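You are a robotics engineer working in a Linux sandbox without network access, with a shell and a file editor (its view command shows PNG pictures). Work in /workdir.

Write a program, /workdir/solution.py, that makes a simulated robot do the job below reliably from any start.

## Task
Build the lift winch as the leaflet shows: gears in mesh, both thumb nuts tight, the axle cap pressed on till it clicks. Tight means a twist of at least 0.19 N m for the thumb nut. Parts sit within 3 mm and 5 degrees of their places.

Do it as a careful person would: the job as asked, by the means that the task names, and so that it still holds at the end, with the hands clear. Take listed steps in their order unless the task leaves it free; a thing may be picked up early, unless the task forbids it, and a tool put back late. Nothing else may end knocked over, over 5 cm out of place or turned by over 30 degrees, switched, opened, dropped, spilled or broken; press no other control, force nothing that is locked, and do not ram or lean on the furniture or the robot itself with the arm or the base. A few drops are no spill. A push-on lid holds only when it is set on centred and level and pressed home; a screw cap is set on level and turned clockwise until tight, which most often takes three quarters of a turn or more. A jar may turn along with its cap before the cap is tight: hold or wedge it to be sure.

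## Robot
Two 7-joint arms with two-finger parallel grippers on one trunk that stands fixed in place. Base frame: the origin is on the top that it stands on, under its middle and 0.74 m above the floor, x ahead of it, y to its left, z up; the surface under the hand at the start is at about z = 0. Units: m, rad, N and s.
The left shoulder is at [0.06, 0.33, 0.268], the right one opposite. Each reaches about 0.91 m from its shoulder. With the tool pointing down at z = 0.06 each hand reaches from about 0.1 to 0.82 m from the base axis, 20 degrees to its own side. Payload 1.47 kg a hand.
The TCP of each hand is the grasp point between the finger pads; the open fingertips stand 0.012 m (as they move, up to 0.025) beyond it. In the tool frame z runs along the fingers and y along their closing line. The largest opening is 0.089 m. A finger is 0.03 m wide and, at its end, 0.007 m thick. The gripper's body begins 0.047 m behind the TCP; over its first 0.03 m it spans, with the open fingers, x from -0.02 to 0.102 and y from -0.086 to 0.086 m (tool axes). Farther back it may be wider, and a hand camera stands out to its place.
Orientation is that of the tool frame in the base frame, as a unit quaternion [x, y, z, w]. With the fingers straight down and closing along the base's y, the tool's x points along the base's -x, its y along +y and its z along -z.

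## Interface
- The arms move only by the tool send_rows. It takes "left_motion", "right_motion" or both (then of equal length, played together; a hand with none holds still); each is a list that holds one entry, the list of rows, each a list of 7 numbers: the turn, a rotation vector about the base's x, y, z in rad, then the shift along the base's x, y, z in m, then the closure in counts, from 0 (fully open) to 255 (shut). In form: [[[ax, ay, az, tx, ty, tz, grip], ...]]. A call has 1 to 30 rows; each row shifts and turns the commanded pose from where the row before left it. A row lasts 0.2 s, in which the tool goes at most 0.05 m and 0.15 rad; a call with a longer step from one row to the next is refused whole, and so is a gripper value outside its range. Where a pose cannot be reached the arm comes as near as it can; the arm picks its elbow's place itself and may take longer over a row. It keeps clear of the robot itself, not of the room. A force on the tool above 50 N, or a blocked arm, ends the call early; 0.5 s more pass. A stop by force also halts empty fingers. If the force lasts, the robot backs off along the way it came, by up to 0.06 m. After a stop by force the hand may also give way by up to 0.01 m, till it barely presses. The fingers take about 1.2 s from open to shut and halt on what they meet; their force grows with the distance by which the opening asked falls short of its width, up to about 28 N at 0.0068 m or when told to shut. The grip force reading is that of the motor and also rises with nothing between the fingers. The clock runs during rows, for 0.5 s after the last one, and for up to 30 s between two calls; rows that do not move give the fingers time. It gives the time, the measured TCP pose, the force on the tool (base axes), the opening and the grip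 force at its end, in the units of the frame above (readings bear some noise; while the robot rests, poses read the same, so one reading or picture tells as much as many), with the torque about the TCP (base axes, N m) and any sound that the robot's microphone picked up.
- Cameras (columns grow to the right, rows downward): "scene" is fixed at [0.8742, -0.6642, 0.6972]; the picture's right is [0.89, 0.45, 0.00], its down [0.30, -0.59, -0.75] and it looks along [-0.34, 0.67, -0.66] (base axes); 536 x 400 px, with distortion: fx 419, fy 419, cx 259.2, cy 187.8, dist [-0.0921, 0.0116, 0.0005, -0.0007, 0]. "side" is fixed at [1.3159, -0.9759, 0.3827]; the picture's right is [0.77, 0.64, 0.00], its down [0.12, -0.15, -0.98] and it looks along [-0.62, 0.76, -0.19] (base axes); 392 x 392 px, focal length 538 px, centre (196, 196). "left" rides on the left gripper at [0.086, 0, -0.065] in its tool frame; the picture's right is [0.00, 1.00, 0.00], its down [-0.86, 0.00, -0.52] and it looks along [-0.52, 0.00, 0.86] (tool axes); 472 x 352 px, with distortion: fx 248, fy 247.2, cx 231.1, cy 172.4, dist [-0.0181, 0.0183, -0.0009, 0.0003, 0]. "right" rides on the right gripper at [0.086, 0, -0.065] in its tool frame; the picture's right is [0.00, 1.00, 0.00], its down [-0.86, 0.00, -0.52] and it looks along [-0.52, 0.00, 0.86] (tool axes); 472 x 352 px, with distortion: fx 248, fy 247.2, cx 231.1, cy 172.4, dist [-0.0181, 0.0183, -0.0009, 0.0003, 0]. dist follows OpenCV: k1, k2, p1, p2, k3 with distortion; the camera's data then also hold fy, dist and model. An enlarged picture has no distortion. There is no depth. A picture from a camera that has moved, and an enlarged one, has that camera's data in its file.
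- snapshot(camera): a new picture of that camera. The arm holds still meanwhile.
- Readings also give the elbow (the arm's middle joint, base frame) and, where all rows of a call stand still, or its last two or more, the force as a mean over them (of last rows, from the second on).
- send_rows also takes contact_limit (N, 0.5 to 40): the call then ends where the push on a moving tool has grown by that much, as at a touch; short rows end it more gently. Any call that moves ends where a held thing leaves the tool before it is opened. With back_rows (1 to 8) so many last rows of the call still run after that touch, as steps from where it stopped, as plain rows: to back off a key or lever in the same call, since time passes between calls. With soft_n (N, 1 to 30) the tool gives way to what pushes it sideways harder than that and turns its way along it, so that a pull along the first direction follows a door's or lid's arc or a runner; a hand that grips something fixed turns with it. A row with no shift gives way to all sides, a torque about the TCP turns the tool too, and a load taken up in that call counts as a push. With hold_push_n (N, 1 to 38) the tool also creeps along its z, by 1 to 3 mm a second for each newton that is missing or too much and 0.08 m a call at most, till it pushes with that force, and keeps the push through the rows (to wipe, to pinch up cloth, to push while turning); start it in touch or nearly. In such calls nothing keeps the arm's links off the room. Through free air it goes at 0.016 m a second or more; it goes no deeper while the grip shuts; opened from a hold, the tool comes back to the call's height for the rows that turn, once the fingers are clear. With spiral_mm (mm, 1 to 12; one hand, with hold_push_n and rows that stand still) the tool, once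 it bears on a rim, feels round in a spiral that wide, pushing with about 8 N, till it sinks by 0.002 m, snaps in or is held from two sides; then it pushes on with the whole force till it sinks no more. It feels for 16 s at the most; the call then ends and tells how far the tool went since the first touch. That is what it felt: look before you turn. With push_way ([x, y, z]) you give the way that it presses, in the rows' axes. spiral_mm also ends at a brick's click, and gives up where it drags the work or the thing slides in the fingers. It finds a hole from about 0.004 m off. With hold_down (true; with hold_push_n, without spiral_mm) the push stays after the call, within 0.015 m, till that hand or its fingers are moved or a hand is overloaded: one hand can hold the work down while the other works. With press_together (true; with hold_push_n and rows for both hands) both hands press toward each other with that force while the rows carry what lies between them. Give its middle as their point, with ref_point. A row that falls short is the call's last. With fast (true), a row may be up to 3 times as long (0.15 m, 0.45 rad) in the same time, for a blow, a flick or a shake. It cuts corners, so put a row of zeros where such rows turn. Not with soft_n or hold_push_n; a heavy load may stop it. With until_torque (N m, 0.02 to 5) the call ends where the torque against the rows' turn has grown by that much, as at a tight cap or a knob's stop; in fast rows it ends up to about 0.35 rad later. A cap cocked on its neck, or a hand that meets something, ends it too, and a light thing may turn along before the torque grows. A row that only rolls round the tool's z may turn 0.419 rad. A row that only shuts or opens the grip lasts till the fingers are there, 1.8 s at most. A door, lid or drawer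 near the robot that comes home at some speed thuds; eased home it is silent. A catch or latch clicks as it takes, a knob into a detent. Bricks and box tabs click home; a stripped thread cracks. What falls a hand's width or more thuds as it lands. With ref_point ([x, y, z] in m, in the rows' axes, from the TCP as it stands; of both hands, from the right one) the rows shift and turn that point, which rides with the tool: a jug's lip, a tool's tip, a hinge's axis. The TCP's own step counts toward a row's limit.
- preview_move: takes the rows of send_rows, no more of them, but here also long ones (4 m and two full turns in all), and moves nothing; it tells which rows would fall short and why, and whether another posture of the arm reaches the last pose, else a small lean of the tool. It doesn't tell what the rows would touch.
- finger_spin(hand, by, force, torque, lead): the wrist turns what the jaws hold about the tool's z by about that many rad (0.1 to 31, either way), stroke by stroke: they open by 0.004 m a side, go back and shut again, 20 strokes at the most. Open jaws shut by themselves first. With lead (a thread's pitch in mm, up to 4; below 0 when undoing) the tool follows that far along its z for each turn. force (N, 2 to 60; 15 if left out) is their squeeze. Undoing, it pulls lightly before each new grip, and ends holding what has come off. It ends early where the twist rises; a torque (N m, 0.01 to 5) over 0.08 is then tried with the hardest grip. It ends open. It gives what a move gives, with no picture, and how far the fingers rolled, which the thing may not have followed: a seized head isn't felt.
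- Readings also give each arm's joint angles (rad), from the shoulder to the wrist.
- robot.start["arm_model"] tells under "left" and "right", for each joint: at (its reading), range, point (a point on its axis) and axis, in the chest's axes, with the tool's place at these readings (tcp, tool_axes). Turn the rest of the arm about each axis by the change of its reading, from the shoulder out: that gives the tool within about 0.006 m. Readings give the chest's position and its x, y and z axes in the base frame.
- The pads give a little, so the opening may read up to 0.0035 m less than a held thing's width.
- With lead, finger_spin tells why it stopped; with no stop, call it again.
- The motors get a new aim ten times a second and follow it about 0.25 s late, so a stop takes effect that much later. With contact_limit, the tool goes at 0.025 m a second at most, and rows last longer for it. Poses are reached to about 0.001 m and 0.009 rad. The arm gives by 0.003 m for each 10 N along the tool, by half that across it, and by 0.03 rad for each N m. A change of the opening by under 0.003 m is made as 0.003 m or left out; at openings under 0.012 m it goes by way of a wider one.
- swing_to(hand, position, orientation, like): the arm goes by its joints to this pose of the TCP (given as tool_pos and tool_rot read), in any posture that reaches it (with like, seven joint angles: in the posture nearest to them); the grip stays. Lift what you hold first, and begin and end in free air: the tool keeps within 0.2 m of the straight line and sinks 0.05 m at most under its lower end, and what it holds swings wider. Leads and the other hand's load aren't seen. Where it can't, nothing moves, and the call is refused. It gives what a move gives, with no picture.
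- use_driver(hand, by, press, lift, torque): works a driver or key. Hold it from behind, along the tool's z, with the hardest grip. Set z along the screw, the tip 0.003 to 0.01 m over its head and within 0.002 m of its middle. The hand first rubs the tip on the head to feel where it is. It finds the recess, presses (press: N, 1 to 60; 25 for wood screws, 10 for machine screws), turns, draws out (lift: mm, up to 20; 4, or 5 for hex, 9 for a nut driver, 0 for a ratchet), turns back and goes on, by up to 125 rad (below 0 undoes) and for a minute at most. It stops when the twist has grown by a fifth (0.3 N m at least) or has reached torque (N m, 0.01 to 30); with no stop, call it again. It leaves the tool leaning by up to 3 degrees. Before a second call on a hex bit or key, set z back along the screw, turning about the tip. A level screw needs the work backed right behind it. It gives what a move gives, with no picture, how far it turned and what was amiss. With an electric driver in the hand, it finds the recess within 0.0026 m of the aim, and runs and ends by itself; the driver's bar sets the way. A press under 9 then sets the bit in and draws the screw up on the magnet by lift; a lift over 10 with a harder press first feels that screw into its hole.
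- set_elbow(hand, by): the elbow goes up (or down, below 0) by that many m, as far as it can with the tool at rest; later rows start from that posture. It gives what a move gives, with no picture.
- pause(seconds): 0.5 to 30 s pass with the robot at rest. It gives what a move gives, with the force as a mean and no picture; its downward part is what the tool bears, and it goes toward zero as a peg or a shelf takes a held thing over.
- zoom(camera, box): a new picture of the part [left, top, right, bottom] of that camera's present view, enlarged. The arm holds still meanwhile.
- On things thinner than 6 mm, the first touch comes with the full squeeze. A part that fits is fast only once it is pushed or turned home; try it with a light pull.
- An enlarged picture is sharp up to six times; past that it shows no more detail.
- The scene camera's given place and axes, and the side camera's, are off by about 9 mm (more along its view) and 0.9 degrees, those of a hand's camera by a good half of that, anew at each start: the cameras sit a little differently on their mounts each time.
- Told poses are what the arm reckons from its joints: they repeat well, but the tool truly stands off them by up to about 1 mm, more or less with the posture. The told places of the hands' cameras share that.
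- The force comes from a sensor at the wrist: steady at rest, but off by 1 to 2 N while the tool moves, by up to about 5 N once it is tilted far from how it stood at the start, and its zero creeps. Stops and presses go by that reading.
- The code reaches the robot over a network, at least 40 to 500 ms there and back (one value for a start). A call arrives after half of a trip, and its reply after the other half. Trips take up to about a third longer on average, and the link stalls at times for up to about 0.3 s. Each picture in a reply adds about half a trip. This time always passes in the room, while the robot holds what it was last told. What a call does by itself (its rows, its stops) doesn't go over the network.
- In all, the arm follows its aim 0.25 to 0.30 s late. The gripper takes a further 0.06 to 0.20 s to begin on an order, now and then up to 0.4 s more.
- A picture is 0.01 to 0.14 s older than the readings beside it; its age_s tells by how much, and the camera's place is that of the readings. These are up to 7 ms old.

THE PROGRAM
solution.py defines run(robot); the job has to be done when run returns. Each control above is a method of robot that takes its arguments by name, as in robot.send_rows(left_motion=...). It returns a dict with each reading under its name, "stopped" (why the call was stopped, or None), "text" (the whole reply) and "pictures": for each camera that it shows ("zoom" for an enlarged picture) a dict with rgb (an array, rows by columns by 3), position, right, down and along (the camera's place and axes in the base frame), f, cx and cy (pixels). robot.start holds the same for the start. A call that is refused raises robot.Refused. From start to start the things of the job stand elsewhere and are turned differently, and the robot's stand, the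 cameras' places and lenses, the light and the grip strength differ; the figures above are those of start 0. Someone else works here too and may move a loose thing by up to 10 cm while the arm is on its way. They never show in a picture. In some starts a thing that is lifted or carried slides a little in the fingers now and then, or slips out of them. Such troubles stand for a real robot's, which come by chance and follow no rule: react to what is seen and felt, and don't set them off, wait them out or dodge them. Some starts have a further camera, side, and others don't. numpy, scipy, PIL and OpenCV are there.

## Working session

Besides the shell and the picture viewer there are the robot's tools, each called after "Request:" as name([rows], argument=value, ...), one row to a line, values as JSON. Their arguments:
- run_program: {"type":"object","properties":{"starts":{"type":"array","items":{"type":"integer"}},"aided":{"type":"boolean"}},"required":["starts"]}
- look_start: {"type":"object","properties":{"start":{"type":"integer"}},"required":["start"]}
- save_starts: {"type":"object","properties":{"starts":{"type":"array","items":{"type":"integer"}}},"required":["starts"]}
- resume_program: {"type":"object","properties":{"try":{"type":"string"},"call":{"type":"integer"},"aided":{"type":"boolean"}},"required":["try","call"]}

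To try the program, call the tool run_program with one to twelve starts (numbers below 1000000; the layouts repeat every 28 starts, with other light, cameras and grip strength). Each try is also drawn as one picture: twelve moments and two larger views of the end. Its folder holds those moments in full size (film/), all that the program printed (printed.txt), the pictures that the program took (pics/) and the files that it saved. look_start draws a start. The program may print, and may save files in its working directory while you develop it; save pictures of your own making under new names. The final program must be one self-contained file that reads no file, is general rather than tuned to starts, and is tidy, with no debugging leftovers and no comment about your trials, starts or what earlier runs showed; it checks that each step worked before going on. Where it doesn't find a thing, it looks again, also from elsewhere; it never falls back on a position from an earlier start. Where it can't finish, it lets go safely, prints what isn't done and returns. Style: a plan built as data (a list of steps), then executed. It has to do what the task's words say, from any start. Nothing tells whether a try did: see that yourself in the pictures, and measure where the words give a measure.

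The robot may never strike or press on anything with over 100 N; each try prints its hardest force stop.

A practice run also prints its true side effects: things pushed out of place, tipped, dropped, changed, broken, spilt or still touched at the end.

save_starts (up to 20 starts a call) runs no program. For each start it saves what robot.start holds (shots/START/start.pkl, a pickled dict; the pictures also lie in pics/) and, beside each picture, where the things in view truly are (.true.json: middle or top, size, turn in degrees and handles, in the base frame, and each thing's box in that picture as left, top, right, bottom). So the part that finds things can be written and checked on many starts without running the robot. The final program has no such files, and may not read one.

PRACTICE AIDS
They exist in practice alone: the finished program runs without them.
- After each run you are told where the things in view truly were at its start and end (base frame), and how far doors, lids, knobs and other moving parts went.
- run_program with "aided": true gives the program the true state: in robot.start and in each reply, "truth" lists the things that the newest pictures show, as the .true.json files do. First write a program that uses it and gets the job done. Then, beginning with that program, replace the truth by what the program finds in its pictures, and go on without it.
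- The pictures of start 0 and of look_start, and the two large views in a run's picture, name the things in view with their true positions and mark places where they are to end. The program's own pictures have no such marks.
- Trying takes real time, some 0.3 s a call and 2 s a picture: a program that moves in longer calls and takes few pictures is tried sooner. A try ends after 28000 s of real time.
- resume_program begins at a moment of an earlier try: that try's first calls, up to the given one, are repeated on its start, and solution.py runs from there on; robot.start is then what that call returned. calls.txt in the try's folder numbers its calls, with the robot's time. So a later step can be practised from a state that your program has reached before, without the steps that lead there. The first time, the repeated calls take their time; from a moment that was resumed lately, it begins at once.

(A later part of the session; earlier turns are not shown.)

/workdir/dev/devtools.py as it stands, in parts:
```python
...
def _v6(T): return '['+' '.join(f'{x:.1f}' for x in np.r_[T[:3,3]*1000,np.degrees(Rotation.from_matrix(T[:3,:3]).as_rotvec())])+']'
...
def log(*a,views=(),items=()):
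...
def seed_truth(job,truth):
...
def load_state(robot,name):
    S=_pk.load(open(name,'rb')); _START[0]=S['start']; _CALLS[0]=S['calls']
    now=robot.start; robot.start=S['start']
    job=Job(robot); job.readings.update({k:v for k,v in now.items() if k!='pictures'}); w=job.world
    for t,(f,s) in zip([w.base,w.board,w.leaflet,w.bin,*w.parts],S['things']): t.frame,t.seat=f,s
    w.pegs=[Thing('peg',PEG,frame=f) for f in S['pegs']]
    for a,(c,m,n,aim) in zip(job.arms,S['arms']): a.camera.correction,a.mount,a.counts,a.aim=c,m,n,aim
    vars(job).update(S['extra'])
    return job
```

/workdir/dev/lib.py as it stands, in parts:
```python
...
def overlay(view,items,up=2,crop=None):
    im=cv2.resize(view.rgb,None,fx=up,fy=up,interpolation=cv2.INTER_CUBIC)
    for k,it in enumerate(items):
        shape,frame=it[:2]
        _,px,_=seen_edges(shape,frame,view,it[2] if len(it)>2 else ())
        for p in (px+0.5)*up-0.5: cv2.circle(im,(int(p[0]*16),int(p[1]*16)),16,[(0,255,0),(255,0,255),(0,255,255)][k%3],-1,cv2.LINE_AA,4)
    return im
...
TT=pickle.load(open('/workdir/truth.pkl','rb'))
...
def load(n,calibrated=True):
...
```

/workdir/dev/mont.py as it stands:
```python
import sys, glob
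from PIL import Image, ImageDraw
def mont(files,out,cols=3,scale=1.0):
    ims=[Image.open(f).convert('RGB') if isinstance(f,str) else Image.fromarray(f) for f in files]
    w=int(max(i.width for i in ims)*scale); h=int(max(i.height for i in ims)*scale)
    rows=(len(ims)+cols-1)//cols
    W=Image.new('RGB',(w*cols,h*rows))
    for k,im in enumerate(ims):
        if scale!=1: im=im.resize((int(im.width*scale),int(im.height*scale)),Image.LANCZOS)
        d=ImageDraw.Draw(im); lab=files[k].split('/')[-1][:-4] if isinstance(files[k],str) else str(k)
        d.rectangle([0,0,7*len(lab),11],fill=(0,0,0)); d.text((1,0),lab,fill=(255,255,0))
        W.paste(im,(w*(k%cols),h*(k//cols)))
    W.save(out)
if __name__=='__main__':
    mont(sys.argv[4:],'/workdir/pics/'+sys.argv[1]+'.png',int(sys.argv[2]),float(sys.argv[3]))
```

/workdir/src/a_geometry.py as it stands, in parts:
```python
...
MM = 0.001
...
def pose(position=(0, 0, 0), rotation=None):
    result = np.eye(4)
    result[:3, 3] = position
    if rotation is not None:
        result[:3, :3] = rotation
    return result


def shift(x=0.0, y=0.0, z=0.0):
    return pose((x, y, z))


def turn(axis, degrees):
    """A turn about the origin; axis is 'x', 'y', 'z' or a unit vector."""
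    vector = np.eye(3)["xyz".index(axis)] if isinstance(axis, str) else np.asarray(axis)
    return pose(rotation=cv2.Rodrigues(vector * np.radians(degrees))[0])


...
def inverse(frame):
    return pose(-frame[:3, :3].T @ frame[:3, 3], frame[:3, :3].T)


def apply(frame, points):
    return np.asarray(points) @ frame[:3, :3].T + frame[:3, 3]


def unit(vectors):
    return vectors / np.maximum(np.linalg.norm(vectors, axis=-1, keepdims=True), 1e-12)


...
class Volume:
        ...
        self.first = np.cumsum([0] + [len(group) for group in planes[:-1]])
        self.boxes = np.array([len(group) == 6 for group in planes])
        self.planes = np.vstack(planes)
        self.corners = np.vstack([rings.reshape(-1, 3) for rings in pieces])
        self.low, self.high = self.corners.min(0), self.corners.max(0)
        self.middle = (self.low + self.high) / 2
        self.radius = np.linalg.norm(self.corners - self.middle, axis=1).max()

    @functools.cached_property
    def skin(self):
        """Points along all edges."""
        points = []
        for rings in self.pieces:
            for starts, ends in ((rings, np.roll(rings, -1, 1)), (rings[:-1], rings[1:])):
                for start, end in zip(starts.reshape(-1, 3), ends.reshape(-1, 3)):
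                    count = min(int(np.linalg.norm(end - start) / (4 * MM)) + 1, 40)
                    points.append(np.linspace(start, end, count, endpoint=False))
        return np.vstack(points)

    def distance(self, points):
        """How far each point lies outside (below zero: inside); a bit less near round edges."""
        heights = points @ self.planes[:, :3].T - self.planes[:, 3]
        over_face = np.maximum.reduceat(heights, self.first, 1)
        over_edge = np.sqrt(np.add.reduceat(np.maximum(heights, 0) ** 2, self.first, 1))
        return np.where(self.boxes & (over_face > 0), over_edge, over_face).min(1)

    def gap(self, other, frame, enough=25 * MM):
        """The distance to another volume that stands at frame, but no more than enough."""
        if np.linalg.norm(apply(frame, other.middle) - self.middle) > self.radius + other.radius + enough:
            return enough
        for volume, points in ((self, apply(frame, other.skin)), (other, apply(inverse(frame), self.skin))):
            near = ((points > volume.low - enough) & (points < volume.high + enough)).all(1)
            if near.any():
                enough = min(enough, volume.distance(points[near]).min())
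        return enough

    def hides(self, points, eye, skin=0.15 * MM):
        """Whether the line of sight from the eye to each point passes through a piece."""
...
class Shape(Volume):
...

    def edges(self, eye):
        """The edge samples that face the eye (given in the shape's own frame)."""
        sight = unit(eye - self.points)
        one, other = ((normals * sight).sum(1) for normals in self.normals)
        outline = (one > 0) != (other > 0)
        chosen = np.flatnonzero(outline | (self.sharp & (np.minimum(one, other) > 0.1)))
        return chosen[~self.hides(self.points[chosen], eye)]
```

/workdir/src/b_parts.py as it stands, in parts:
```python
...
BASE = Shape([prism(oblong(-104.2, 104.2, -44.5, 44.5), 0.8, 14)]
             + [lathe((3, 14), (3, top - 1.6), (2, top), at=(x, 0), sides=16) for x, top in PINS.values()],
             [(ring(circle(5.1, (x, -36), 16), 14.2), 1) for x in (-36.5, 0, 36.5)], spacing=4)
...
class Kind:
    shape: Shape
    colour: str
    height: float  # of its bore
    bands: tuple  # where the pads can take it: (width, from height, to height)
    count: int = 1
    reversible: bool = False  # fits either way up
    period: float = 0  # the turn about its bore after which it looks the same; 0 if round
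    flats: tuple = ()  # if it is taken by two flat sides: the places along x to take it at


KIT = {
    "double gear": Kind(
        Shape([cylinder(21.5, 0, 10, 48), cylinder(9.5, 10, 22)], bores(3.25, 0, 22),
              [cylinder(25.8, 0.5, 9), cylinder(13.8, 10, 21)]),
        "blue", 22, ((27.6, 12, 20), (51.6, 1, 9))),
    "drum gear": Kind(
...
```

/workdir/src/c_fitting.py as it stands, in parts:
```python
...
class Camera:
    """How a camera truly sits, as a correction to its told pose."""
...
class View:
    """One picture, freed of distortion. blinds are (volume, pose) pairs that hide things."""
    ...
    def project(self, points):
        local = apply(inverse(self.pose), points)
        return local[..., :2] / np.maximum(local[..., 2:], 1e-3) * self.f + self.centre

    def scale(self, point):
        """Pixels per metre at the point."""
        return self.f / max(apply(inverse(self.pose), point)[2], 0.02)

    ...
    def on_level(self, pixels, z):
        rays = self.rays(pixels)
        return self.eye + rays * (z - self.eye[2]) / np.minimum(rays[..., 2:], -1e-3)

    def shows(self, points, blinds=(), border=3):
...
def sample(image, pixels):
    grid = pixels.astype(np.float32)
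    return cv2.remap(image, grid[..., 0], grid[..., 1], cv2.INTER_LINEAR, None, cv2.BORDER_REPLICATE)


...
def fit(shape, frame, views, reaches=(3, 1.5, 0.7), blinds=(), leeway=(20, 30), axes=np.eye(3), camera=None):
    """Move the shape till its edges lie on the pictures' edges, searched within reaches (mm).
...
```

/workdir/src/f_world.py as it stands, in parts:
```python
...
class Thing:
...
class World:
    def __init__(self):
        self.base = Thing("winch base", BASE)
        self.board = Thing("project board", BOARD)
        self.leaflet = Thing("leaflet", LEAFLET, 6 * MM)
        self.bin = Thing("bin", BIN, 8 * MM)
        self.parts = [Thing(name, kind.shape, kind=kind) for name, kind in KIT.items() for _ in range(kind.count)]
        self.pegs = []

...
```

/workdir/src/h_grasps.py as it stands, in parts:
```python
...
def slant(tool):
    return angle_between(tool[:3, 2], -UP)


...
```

View /workdir/pics/m.png

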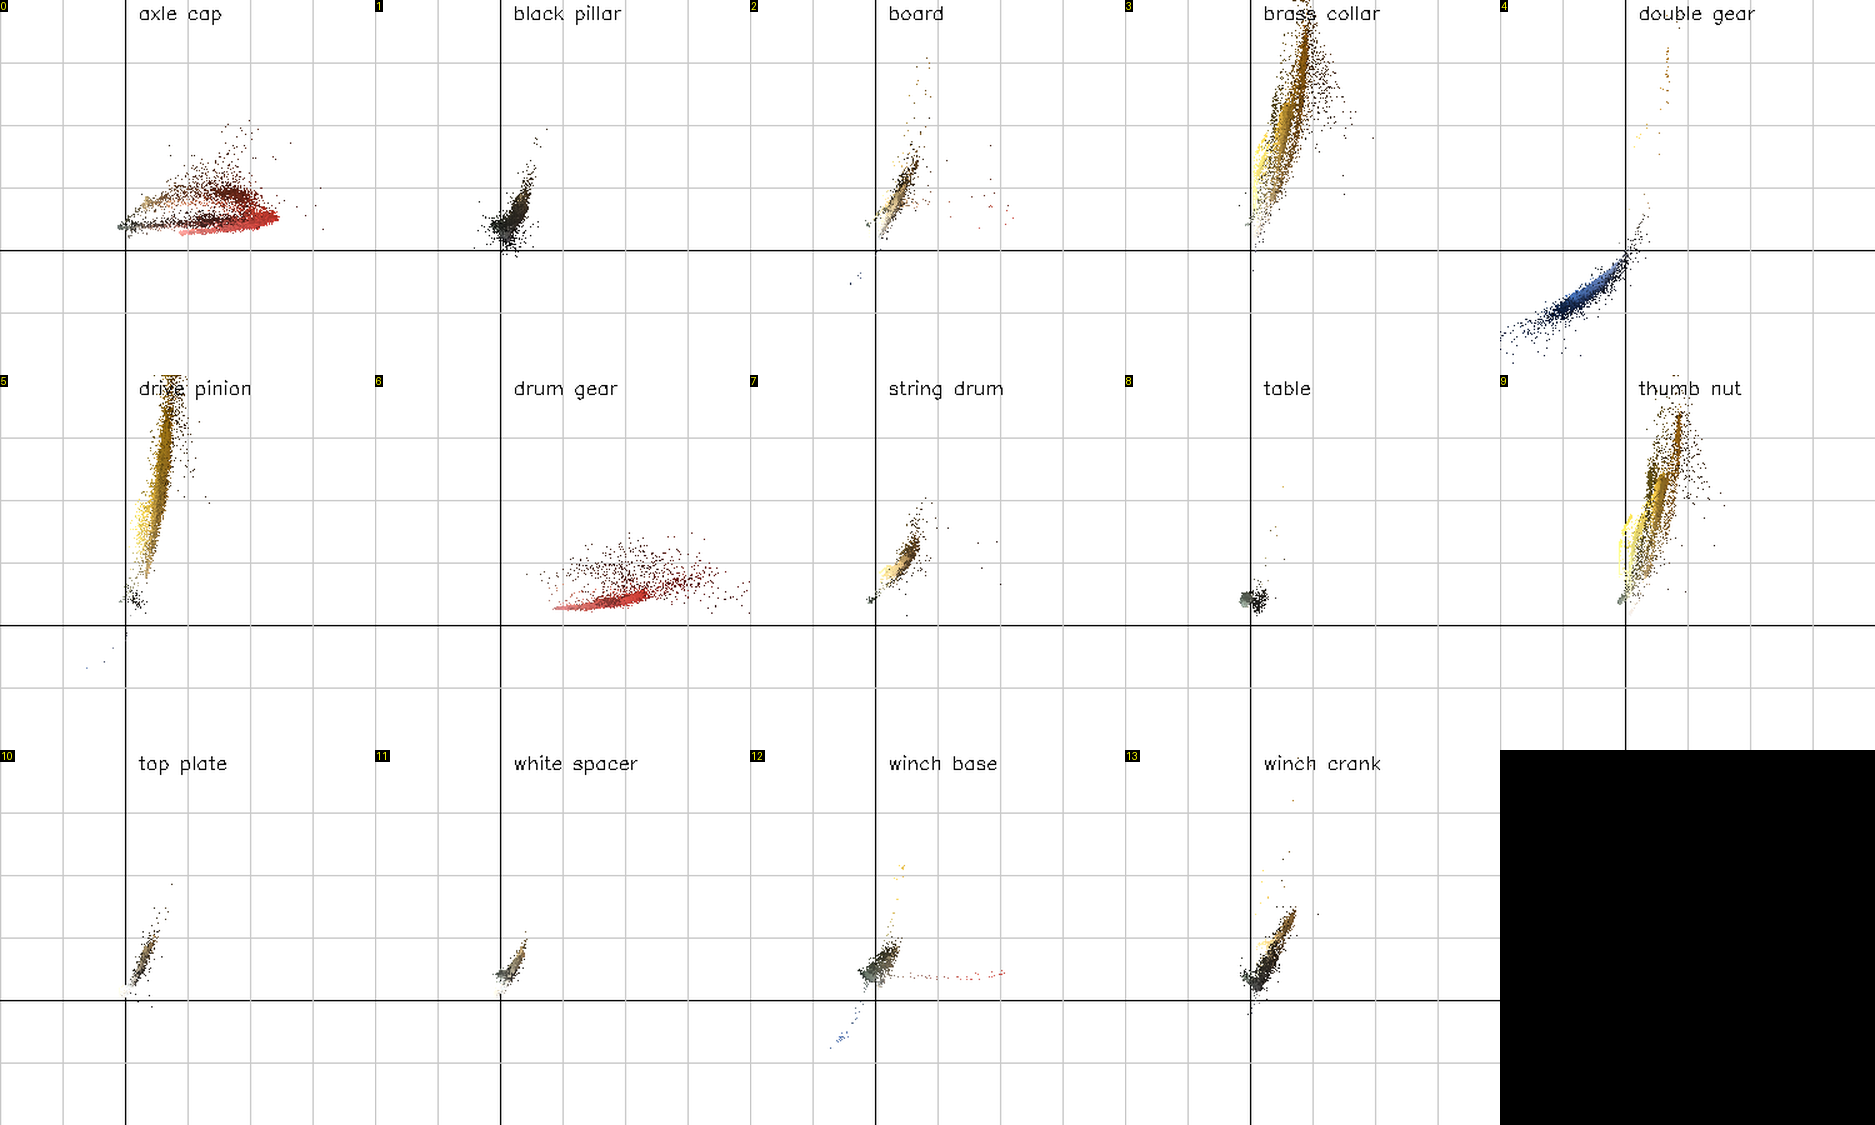

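```bash
cd /workdir; cat > src/d_search.py <<'E'


# --------------------------------------------------------------------------------------
# Searching pictures for shapes
# --------------------------------------------------------------------------------------

DIRECTIONS = 8


def rise(value, start, end):
    return np.clip((value - start) / (end - start), 0, 1)


def tint(rgb, colour):
    """How well each pixel fits the colour, from 0 to 1."""
    red, green, blue = np.moveaxis(np.log(rgb.astype(np.float32) + 8), -1, 0)
    warmth, yellow, light = red - green, green - blue, np.exp(green) - 8
    ruddy = rise(warmth - 0.35 * yellow, 0.12, 0.3)
    neutral = rise(warmth, 0.36, 0.26) * rise(yellow, -0.2, -0.1)
    return {
        "red": lambda: ruddy,
        "blue": lambda: rise(-yellow - warmth, 0.08, 0.25),
        "gold": lambda: np.maximum(rise(yellow, 0.52, 0.72) * (1 - ruddy), 0.7 * rise(light, 225, 245)),
        "wood": lambda: rise(warmth, 0, 0.07) * rise(yellow, 0.12, 0.22) * rise(yellow, 1.0, 0.75) * (1 - ruddy),
        "black": lambda: neutral * rise(yellow, 0.6, 0.4) * rise(light, 125, 60),
        "white": lambda: neutral * rise(yellow, 0.36, 0.22) * rise(warmth, -0.09, -0.01) * rise(light, 70, 130),
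        "green": lambda: rise(warmth, 0.12, 0.04) * neutral * rise(light, 230, 170),
    }[colour]()


class Maps:
    """A view, shrunk by a power of two, as maps of edges by direction and of colours."""

    def __init__(self, view, level):
        self.view, self.rgb, self.shrink, self.tints = view, view.rgb, 2 ** level, {}
        for _ in range(level):
            self.rgb = cv2.pyrDown(self.rgb)
        image = np.log(cv2.GaussianBlur(self.rgb.astype(np.float32), (0, 0), 0.8) + 60)
        dx, dy = (cv2.Sobel(image, -1, *order, ksize=3) / 4 for order in ((1, 0), (0, 1)))
        energy = (dx * dx + dy * dy).sum(2) + 0.08 ** 2
        self.slant = (dx * dx - dy * dy).sum(2) / energy, (2 * dx * dy).sum(2) / energy
        self.strength = np.hypot(*self.slant)

    @functools.cached_property
    def edges(self):
        disc, maps = cv2.getStructuringElement(cv2.MORPH_ELLIPSE, (3, 3)), []
        for angle in np.arange(DIRECTIONS) * 2 * np.pi / DIRECTIONS:
            along = self.slant[0] * np.float32(np.cos(angle)) + self.slant[1] * np.float32(np.sin(angle))
            along = np.maximum(along, 0) ** 3 / (self.strength ** 2 + 1e-6)
            maps.append(cv2.GaussianBlur(cv2.dilate(along, disc), (0, 0), 1))
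        maps = np.array(maps)
        return np.uint8(np.clip(maps - 0.4 * np.roll(maps, DIRECTIONS // 2, 0), 0, 1) * 255)

    @functools.cached_property
    def corners(self):
        """Where edges of several directions lie close together."""
        strength, *slant = (cv2.GaussianBlur(each, (0, 0), 7) for each in (self.strength, *self.slant))
        return strength - np.hypot(*slant)

    def tint(self, colour):
        if colour not in self.tints:
            self.tints[colour] = np.uint8(tint(cv2.GaussianBlur(self.rgb, (3, 3), 0), colour) * 255)
        return self.tints[colour]

    def read(self, maps, layers, points, offsets):
        """Per offset, the sum of the maps at the points so shifted, and how many are in view."""
        lens = np.array([[self.view.f, 0, self.view.centre[0]], [0, self.view.f, self.view.centre[1]],
                         [0, 0, self.shrink]]) @ self.view.pose[:3, :3].T
        x, y, depth = np.float32(lens @ (points - self.view.eye).T)[:, None] + np.float32(lens @ offsets.T)[..., None]
        depth = np.maximum(depth, 1e-3)
        x, y = (x / depth + 0.5).astype(np.int32), (y / depth + 0.5).astype(np.int32)
        height, width = self.rgb.shape[:2]
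        inside = (x > 0) & (x < width) & (y > 0) & (y < height)
        values = maps.ravel()[((layers * height + y) * width + x) * inside] * inside
        return values.sum(1) / 255, inside.sum(1)


def maps_of(view, point, grain):
    """The view's maps in which grain (m) at the point takes up two or three pixels."""
    level = max(0, round(np.log2(view.scale(point) * grain / 2.5)))
    if ("maps", level) not in view.cache:
        view.cache["maps", level] = Maps(view, level)
    return view.cache["maps", level]


def lattice(reach, spacing, third=(0,)):
    """Points in a disc, at each of the heights."""
    line = np.arange(-(reach // spacing), reach // spacing + 1) * spacing
    points = np.array(list(itertools.product(line, line, third)))
    return points[np.hypot(points[:, 0], points[:, 1]) <= reach + spacing / 2]


def colour_factor(share):
    return 0.2 + 0.8 * rise(share, 0.1, 0.65)


def scan(thing, frame, offsets, views, grain):
    """A rough score for the thing at the frame, for each shift of it."""
    sums = np.zeros((2, 2, len(offsets)))
    for view in views:
        maps, eye = maps_of(view, apply(frame, thing.shape.middle), grain), apply(inverse(frame), view.eye)
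        chosen = thing.shape.edges(eye, 70)
        points = apply(frame, thing.shape.points[chosen])
        along = view.project(points + thing.shape.tangents[chosen] @ frame[:3, :3].T * MM) - view.project(points)
        layers = np.round(np.arctan2(along[:, 0], -along[:, 1]) / np.pi * DIRECTIONS).astype(np.int32) % DIRECTIONS
        core = apply(frame, thing.shape.core)
        for total, found, count in ((sums[0], maps.read(maps.edges, layers, points, offsets), len(points)),
                                    (sums[1], maps.read(maps.tint(thing.colour), 0, core, offsets), len(core))):
            total += found[0], found[1] + 0.1 * (count - found[1])
    edges, colour = sums[:, 0] / (sums[:, 1] + 1)
    return edges * colour_factor(colour)


def colour_share(thing, frame, views, blinds):
    core = apply(frame, thing.shape.core)
    pixels = [(view, view.project(core[view.shows(core, blinds)])) for view in views]
    shares = [tint(sample(view.rgb, found[None])[0], thing.colour) for view, found in pixels if len(found)]
    return np.concatenate(shares).mean() if shares else 0.0


def refine(thing, frame, views, grain, blinds=(), **options):
    """The thing's pose near the frame, and a score from 0 to 1."""
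    reaches = [reach for reach in grain / MM * np.array([1.6, 1, 0.5, 0.25, 0.12]) if reach > 0.45]
    frame, edges = fit(thing.shape, frame, views, reaches, blinds, **options)
    return frame, edges * colour_factor(colour_share(thing, frame, views, blinds))


def locate(thing, frames, offsets, views, grain, blinds=(), tries=4, allowed=None, **options):
    """The best (pose, score) among the frames, each shifted by each of the offsets."""
    rough = []
    for frame in frames:
        scores = scan(thing, frame, offsets, views, grain)
        for _ in range(1 + tries // len(frames)):
            best = scores.argmax()
            rough.append((scores[best], pose(offsets[best]) @ frame))
            scores[np.linalg.norm(offsets - offsets[best], axis=1) < 3 * grain] = 0
    rough = [frame for _, frame in sorted(rough, key=lambda entry: -entry[0])]
    rough = itertools.islice(filter(allowed, rough) if allowed else rough, tries)
    found = [refine(thing, frame, views, grain, blinds, **options) for frame in rough]
    found = [entry for entry in found if not allowed or allowed(entry[0])]
    return max(found, key=lambda entry: entry[1], default=(None, 0.0))


@functools.cache
def resting_poses(kind, upright):
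    """Ways for a part to stand, or else to lean or lie, on z = 0 with its middle over the origin."""
    step = np.clip(np.degrees(6 * MM / kind.shape.radius), 12, 26)
    rolls = np.arange(0, kind.period or 1, 15 if upright else 45)
    tilts = [0] if upright else np.linspace(0, 90, round(90 / step) + 1)[1:]
    if not upright and not kind.reversible:
        tilts = [*tilts, *(180 - tilts[-2::-1]), 180]
    if kind.flats and not upright:
        tilts, rolls = (22, 90, 158, 180), (0, 90, 180, 270)
    frames = []
    for tilt in tilts:
        around = 360 if kind.flats and tilt else 360 * np.sin(np.radians(tilt)) + 1
        for bearing, roll in itertools.product(np.linspace(0, 360, int(around / step) + 1, endpoint=False), rolls):
            frame = turn("z", bearing) @ turn("y", tilt) @ turn("z", roll) @ pose(-kind.shape.middle)
            frames.append(shift(z=-apply(frame, kind.shape.bulk.corners)[:, 2].min()) @ frame)
    return frames


def promising_spots(thing, views, area, blinds, count):
    """The points of the area where the views show something small of the thing's colour."""
    heat, witnesses = np.zeros((2, len(area)))
    for view in views:
        maps = maps_of(view, view.on_level(view.centre, 0), 2 * MM)
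        colour = cv2.GaussianBlur(maps.tint(thing.colour), (0, 0), 5) / np.float32(255)
        shown = view.shows(area, blinds, 12)
        pixels = (view.project(area[shown]) / maps.shrink).astype(int)
        heat[shown] += np.sqrt(np.abs(maps.corners) * (np.minimum(colour, 0.6) + 0.02))[pixels[:, 1], pixels[:, 0]]
        witnesses += shown
    heat /= witnesses + 0.5
    for _ in range(count):
        spot = area[heat.argmax()]
        yield spot * (1, 1, 0)
        heat[np.hypot(*(area - spot)[:, :2].T) < max(thing.shape.radius, 15 * MM)] = 0
E
python - <<'E'
s=open('/workdir/src/a_geometry.py').read()
old=s[s.index("    def edges(self, eye):"):]
new='''    @functools.cached_property
    def core(self):
        """Points well inside, where the shape's colour shows."""
        sizes = np.array([np.prod(np.ptp(rings, (0, 1))) ** (2 / 3) for rings in self.pieces])
        random, points = np.random.default_rng(0), []
        for rings, count in zip(self.pieces, np.round(40 * sizes / sizes.sum()).astype(int)):
            corners = rings.reshape(-1, 3)
            mixtures = random.dirichlet(np.full(len(corners), 1.5 / len(corners)), count)
            points.append(0.85 * mixtures @ corners + 0.15 * corners.mean(0))
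        return np.vstack(points)

    def edges(self, eye, most=np.inf):
        """The edge samples that face the eye (given in the shape's own frame)."""
        sight = unit(eye - self.points)
        one, other = ((normals * sight).sum(1) for normals in self.normals)
        outline = (one > 0) != (other > 0)
        chosen = np.flatnonzero(outline | (self.sharp & (np.minimum(one, other) > 0.1)))
        chosen = chosen[::int(len(chosen) / most) + 1]
        return chosen[~self.hides(self.points[chosen], eye)]
'''
s=s.replace(old,new); open('/workdir/src/a_geometry.py','w').write(s)
s=open('/workdir/src/b_parts.py').read()
s=s.replace('"brown"','"wood"'); open('/workdir/src/b_parts.py','w').write(s)
s=open('/workdir/src/f_world.py').read()
s=s.replace('''    shape: Shape
    margin''','''    shape: Shape
    colour: str
    margin''')
s=s.replace('Thing("winch base", BASE)','Thing("winch base", BASE, "green")').replace('BOARD)','BOARD, "wood")').replace('LEAFLET, 6','LEAFLET, "white", 6').replace('BIN, 8','BIN, "blue", 8')
s=s.replace("Thing(name, kind.shape, kind=kind) for name, kind in KIT.items() for _ in range(kind.count)]","Thing(name, kind.shape, kind.colour, kind=kind)\n                      for name, kind in KIT.items() for _ in range(kind.count)]")
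open('/workdir/src/f_world.py','w').write(s)
E
sed -i "s/Thing('peg',PEG,frame=f)/Thing('peg',PEG,'wood',frame=f)/" dev/devtools.py
cd dev; cat > t_big.py <<'E'
from lib import *
exec(open('devtools.py').read())
import time
ims=[]
for n in range(14):
    s=pickle.load(open(f'/workdir/shots/{n}/start.pkl','rb'))
    v=View(s['pictures']['scene'],Camera())
    class J: world=World()
    seed_truth(J,TT[n]); w=J.world; items=[]; msg=''
    for th,centre,reach,yaws,grain in ((w.board,(.5,0,0),.2,np.arange(-30,31,3),.012),(w.leaflet,(.3,0,0),.25,np.arange(-36,37,3),.012)):
        t0=time.time()
        f,sc=locate(th,[pose(centre)@turn('z',y) for y in yaws],lattice(reach,grain),[v],grain,leeway=((30,30,.1),(.01,.01,10)))
        msg+=f'{th.name} {_v6(inverse(th.frame)@f)} {sc:.2f} {time.time()-t0:.1f}s  '; items.append((th.shape,f)); th.found=f
    th=w.base; t0=time.time()
    res=[locate(th,[w.board.found@shift(0,y,.012)@turn('z',a) for a in np.arange(0,360,6)],lattice(.16,.006),[v],.006,leeway=((30,30,.1),(.01,.01,10))) for y in (-.2,0,.2)]
    f,sc=max(res,key=lambda r:r[1]); items.append((th.shape,f))
    print(n,msg,_v6(inverse(th.frame)@f),np.round([r[1] for r in res],2),round(time.time()-t0,1))
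    ims.append(overlay(v,items,up=1))
mont(ims[:12],'/workdir/pics/m.png',4,.85)
E
python t_big.py
```

```text
0 project board [1.2 7.8 -0.0 0.0 -0.0 -0.5] 0.57 0.1s  leaflet [23.6 6.6 -0.0 -0.0 -0.0 -6.1] 0.35 0.1s   [-3.8 -3.2 1.0 0.0 0.0 -0.9] [0.51 0.51 0.08] 0.6
1 project board [-1.6 8.7 -0.0 -0.0 -0.0 -0.2] 0.44 0.1s  leaflet [4.4 7.6 -0.0 0.0 -0.0 2.5] 0.30 0.1s   [11.2 3.9 -0.0 -0.0 -0.0 -1.6] [0.17 0.44 0.24] 0.6
2 project board [6.4 -4.8 -0.0 0.0 -0.0 0.1] 0.69 0.1s  leaflet [-39.4 -42.5 -0.0 0.0 0.0 4.4] 0.39 0.1s   [-3.7 -4.1 -0.0 -0.0 -0.0 0.0] [0.26 0.6  0.29] 1.0
3 project board [5.6 -7.0 -0.0 0.0 -0.0 0.6] 0.62 0.1s  leaflet [8.8 -14.2 -0.0 0.0 0.0 1.0] 0.58 0.1s   [-9.0 -7.7 -0.0 -0.0 -0.0 0.2] [0.24 0.57 0.27] 0.9
4 project board [2.1 -16.7 -0.0 -0.0 -0.0 -0.2] 0.62 0.1s  leaflet [4.7 -14.9 0.0 -0.0 0.0 -0.6] 0.56 0.1s   [13.2 -0.1 -0.0 0.0 -0.0 -0.9] [0.18 0.57 0.57] 0.9
5 project board [24.0 0.1 -0.0 0.0 -0.0 -0.2] 0.54 0.1s  leaflet [26.5 4.3 0.0 -0.0 0.0 -0.5] 0.56 0.1s   [1.7 25.9 2.0 0.0 0.0 0.2] [0.15 0.46 0.18] 0.6
6 project board [-6.0 10.3 -0.0 0.0 0.0 -0.2] 0.56 0.1s  leaflet [-23.0 22.9 -0.0 -0.0 0.0 -1.8] 0.43 0.1s   [-18.8 -13.9 0.0 -0.0 0.0 -1.4] [0.21 0.5  0.2 ] 0.6
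7 project board [2.0 -2.5 0.0 -0.0 0.0 0.0] 0.62 0.1s  leaflet [-10.1 -10.5 0.0 0.0 0.0 0.3] 0.50 0.1s   [-12.8 4.1 0.0 0.0 0.0 0.6] [0.28 0.5  0.28] 0.6
8 project board [-23.0 -2.4 -0.0 -0.0 0.0 0.3] 0.42 0.1s  leaflet [-41.0 -19.8 -0.0 0.0 0.0 4.2] 0.46 0.1s   [-10.1 28.8 0.0 0.0 0.0 1.2] [0.24 0.53 0.27] 0.9
9 project board [9.3 0.4 0.0 -0.0 0.0 -0.1] 0.65 0.1s  leaflet [5.4 -7.8 -0.0 0.0 -0.0 -0.2] 0.44 0.1s   [-0.1 8.5 0.0 -0.0 -0.0 0.4] [0.32 0.54 0.18] 0.8
10 project board [-12.2 23.9 -0.0 0.0 -0.0 -0.7] 0.51 0.1s  leaflet [-13.6 20.1 -0.0 0.0 0.0 -0.1] 0.35 0.1s   [20.9 11.9 -0.0 -0.0 -0.0 -0.8] [0.28 0.55 0.28] 1.2
11 project board [-1.5 -2.0 -0.0 0.0 -0.0 0.0] 0.39 0.1s  leaflet [18.5 -1.7 0.0 0.0 0.0 3.6] 0.29 0.1s   [6.1 -4.0 -0.0 -0.0 -0.0 -0.5] [0.22 0.41 0.27] 0.6
12 project board [-19.0 27.3 -0.0 0.0 0.0 -0.4] 0.50 0.1s  leaflet [-42.6 44.7 -0.0 -0.0 0.0 -3.4] 0.38 0.1s   [25.2 -38.3 0.0 -0.0 -0.0 0.9] [0.4  0.4  0.09] 0.6
13 project board [5.7 -16.9 -0.0 0.0 -0.0 0.9] 0.65 0.1s  leaflet [-16.4 -34.6 0.0 -0.0 0.0 4.7] 0.31 0.1s   [-7.8 15.7 -0.0 -0.0 0.0 1.3] [0.11 0.57 0.22] 0.7
```

View /workdir/pics/m.png

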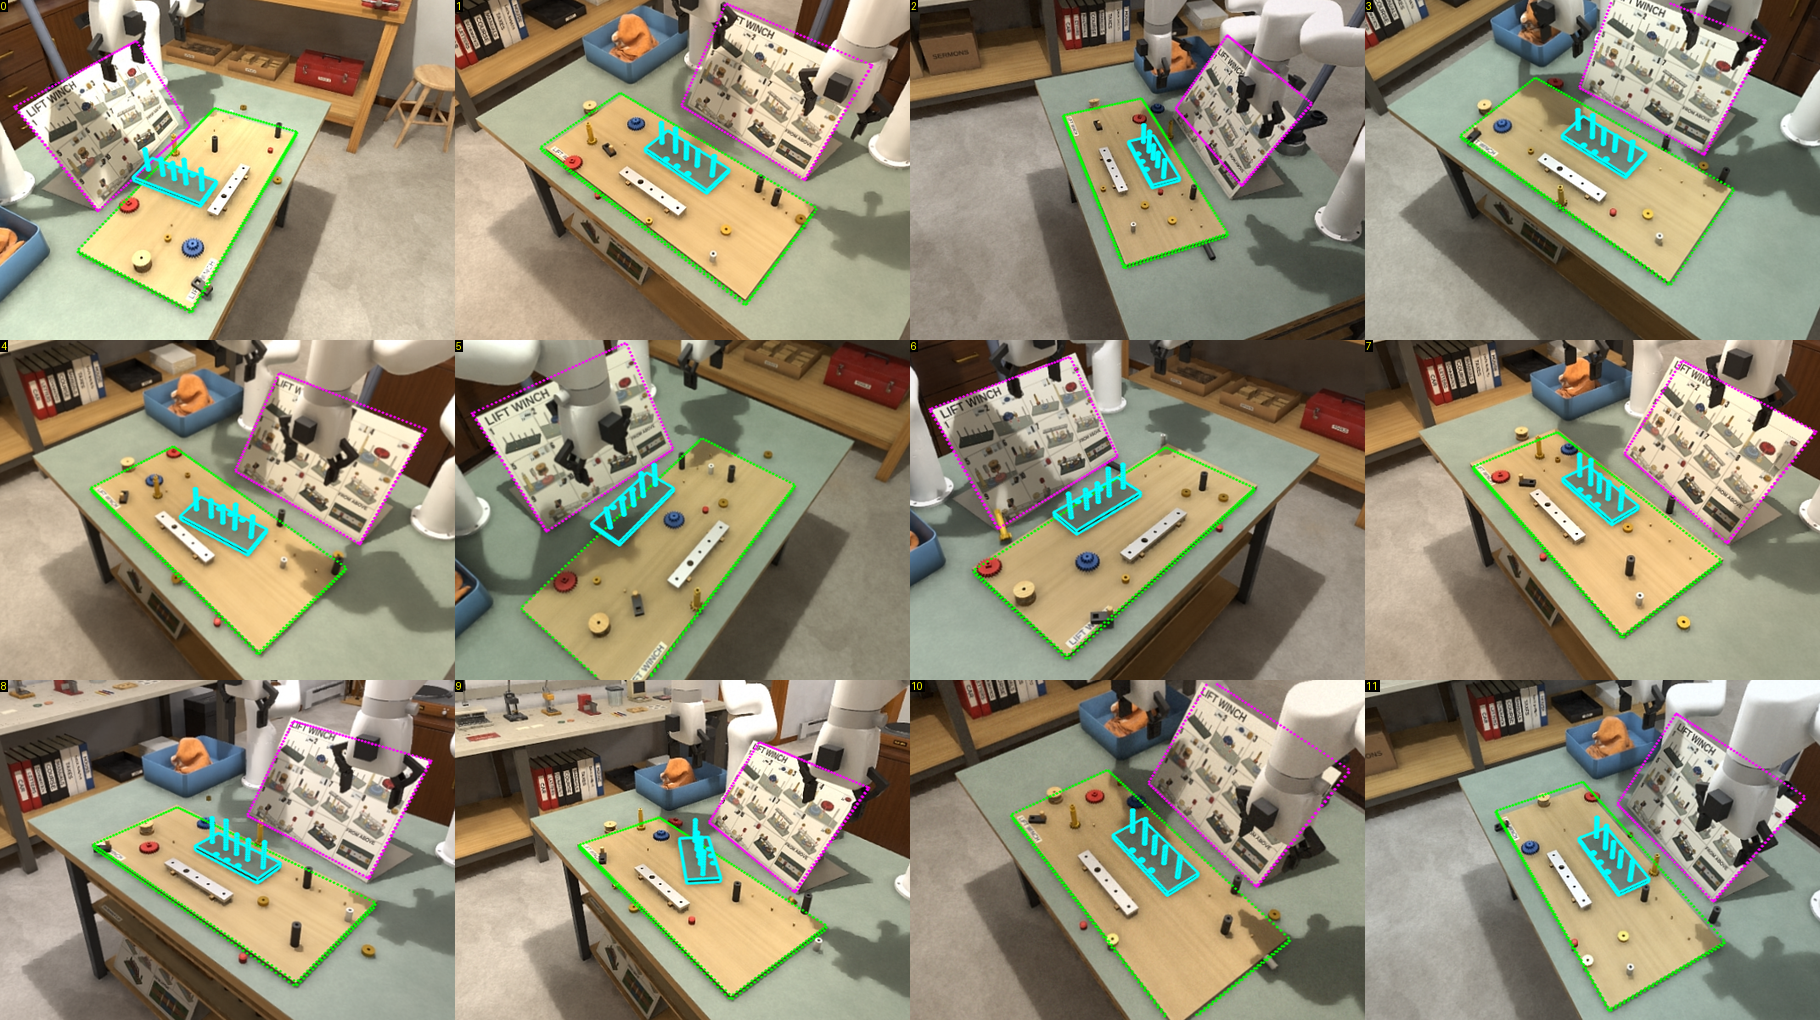

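```bash
cd /workdir && ls . src dev runs && wc -l src/*.py dev/*.py
```

```text
.:
dev
pics
runs
shots
solution.py
src
start0
truth.pkl

dev:
__pycache__
build.py
cal0.pkl
cal10.pkl
cal11.pkl
cal12.pkl
cal13.pkl
cal2.pkl
cal3.pkl
cal4.pkl
cal5.pkl
cal6.pkl
cal8.pkl
cal9.pkl
col.pkl
collect.py
corr1.pkl
devtools.py
lib.py
mont.py
run_aided.py
t_arm.py
t_arm2.py
t_big.py
t_cal.py
t_cal2.py
t_col.py
t_dim.py
t_dim2.py
t_grip.py
t_plan.py
x_entry.py
xl.py

runs:
001_start0
003_start0
004_start1
005_start1
006_start1
007_start2
008_start6
009_start0
009_start10
009_start11
009_start12
009_start13
009_start2
009_start3
009_start4
009_start5
009_start8
009_start9
010_start1
011_start1
012_start1

src:
a_geometry.py
b_parts.py
c_fitting.py
d_search.py
e_chain.py
f_world.py
g_arm.py
h_grasps.py
j_job.py
k_plan.py
  223 src/a_geometry.py
   87 src/b_parts.py
  193 src/c_fitting.py
  177 src/d_search.py
  130 src/e_chain.py
   68 src/f_world.py
  202 src/g_arm.py
  140 src/h_grasps.py
  219 src/j_job.py
   17 src/k_plan.py
    6 dev/build.py
   32 dev/collect.py
   58 dev/devtools.py
   53 dev/lib.py
   15 dev/mont.py
   15 dev/run_aided.py
   23 dev/t_arm.py
   25 dev/t_arm2.py
   19 dev/t_big.py
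   18 dev/t_cal.py
   11 dev/t_cal2.py
   25 dev/t_col.py
   16 dev/t_dim.py
   38 dev/t_dim2.py
   13 dev/t_grip.py
   16 dev/t_plan.py
   42 dev/x_entry.py
   40 dev/xl.py
 1921 total
```

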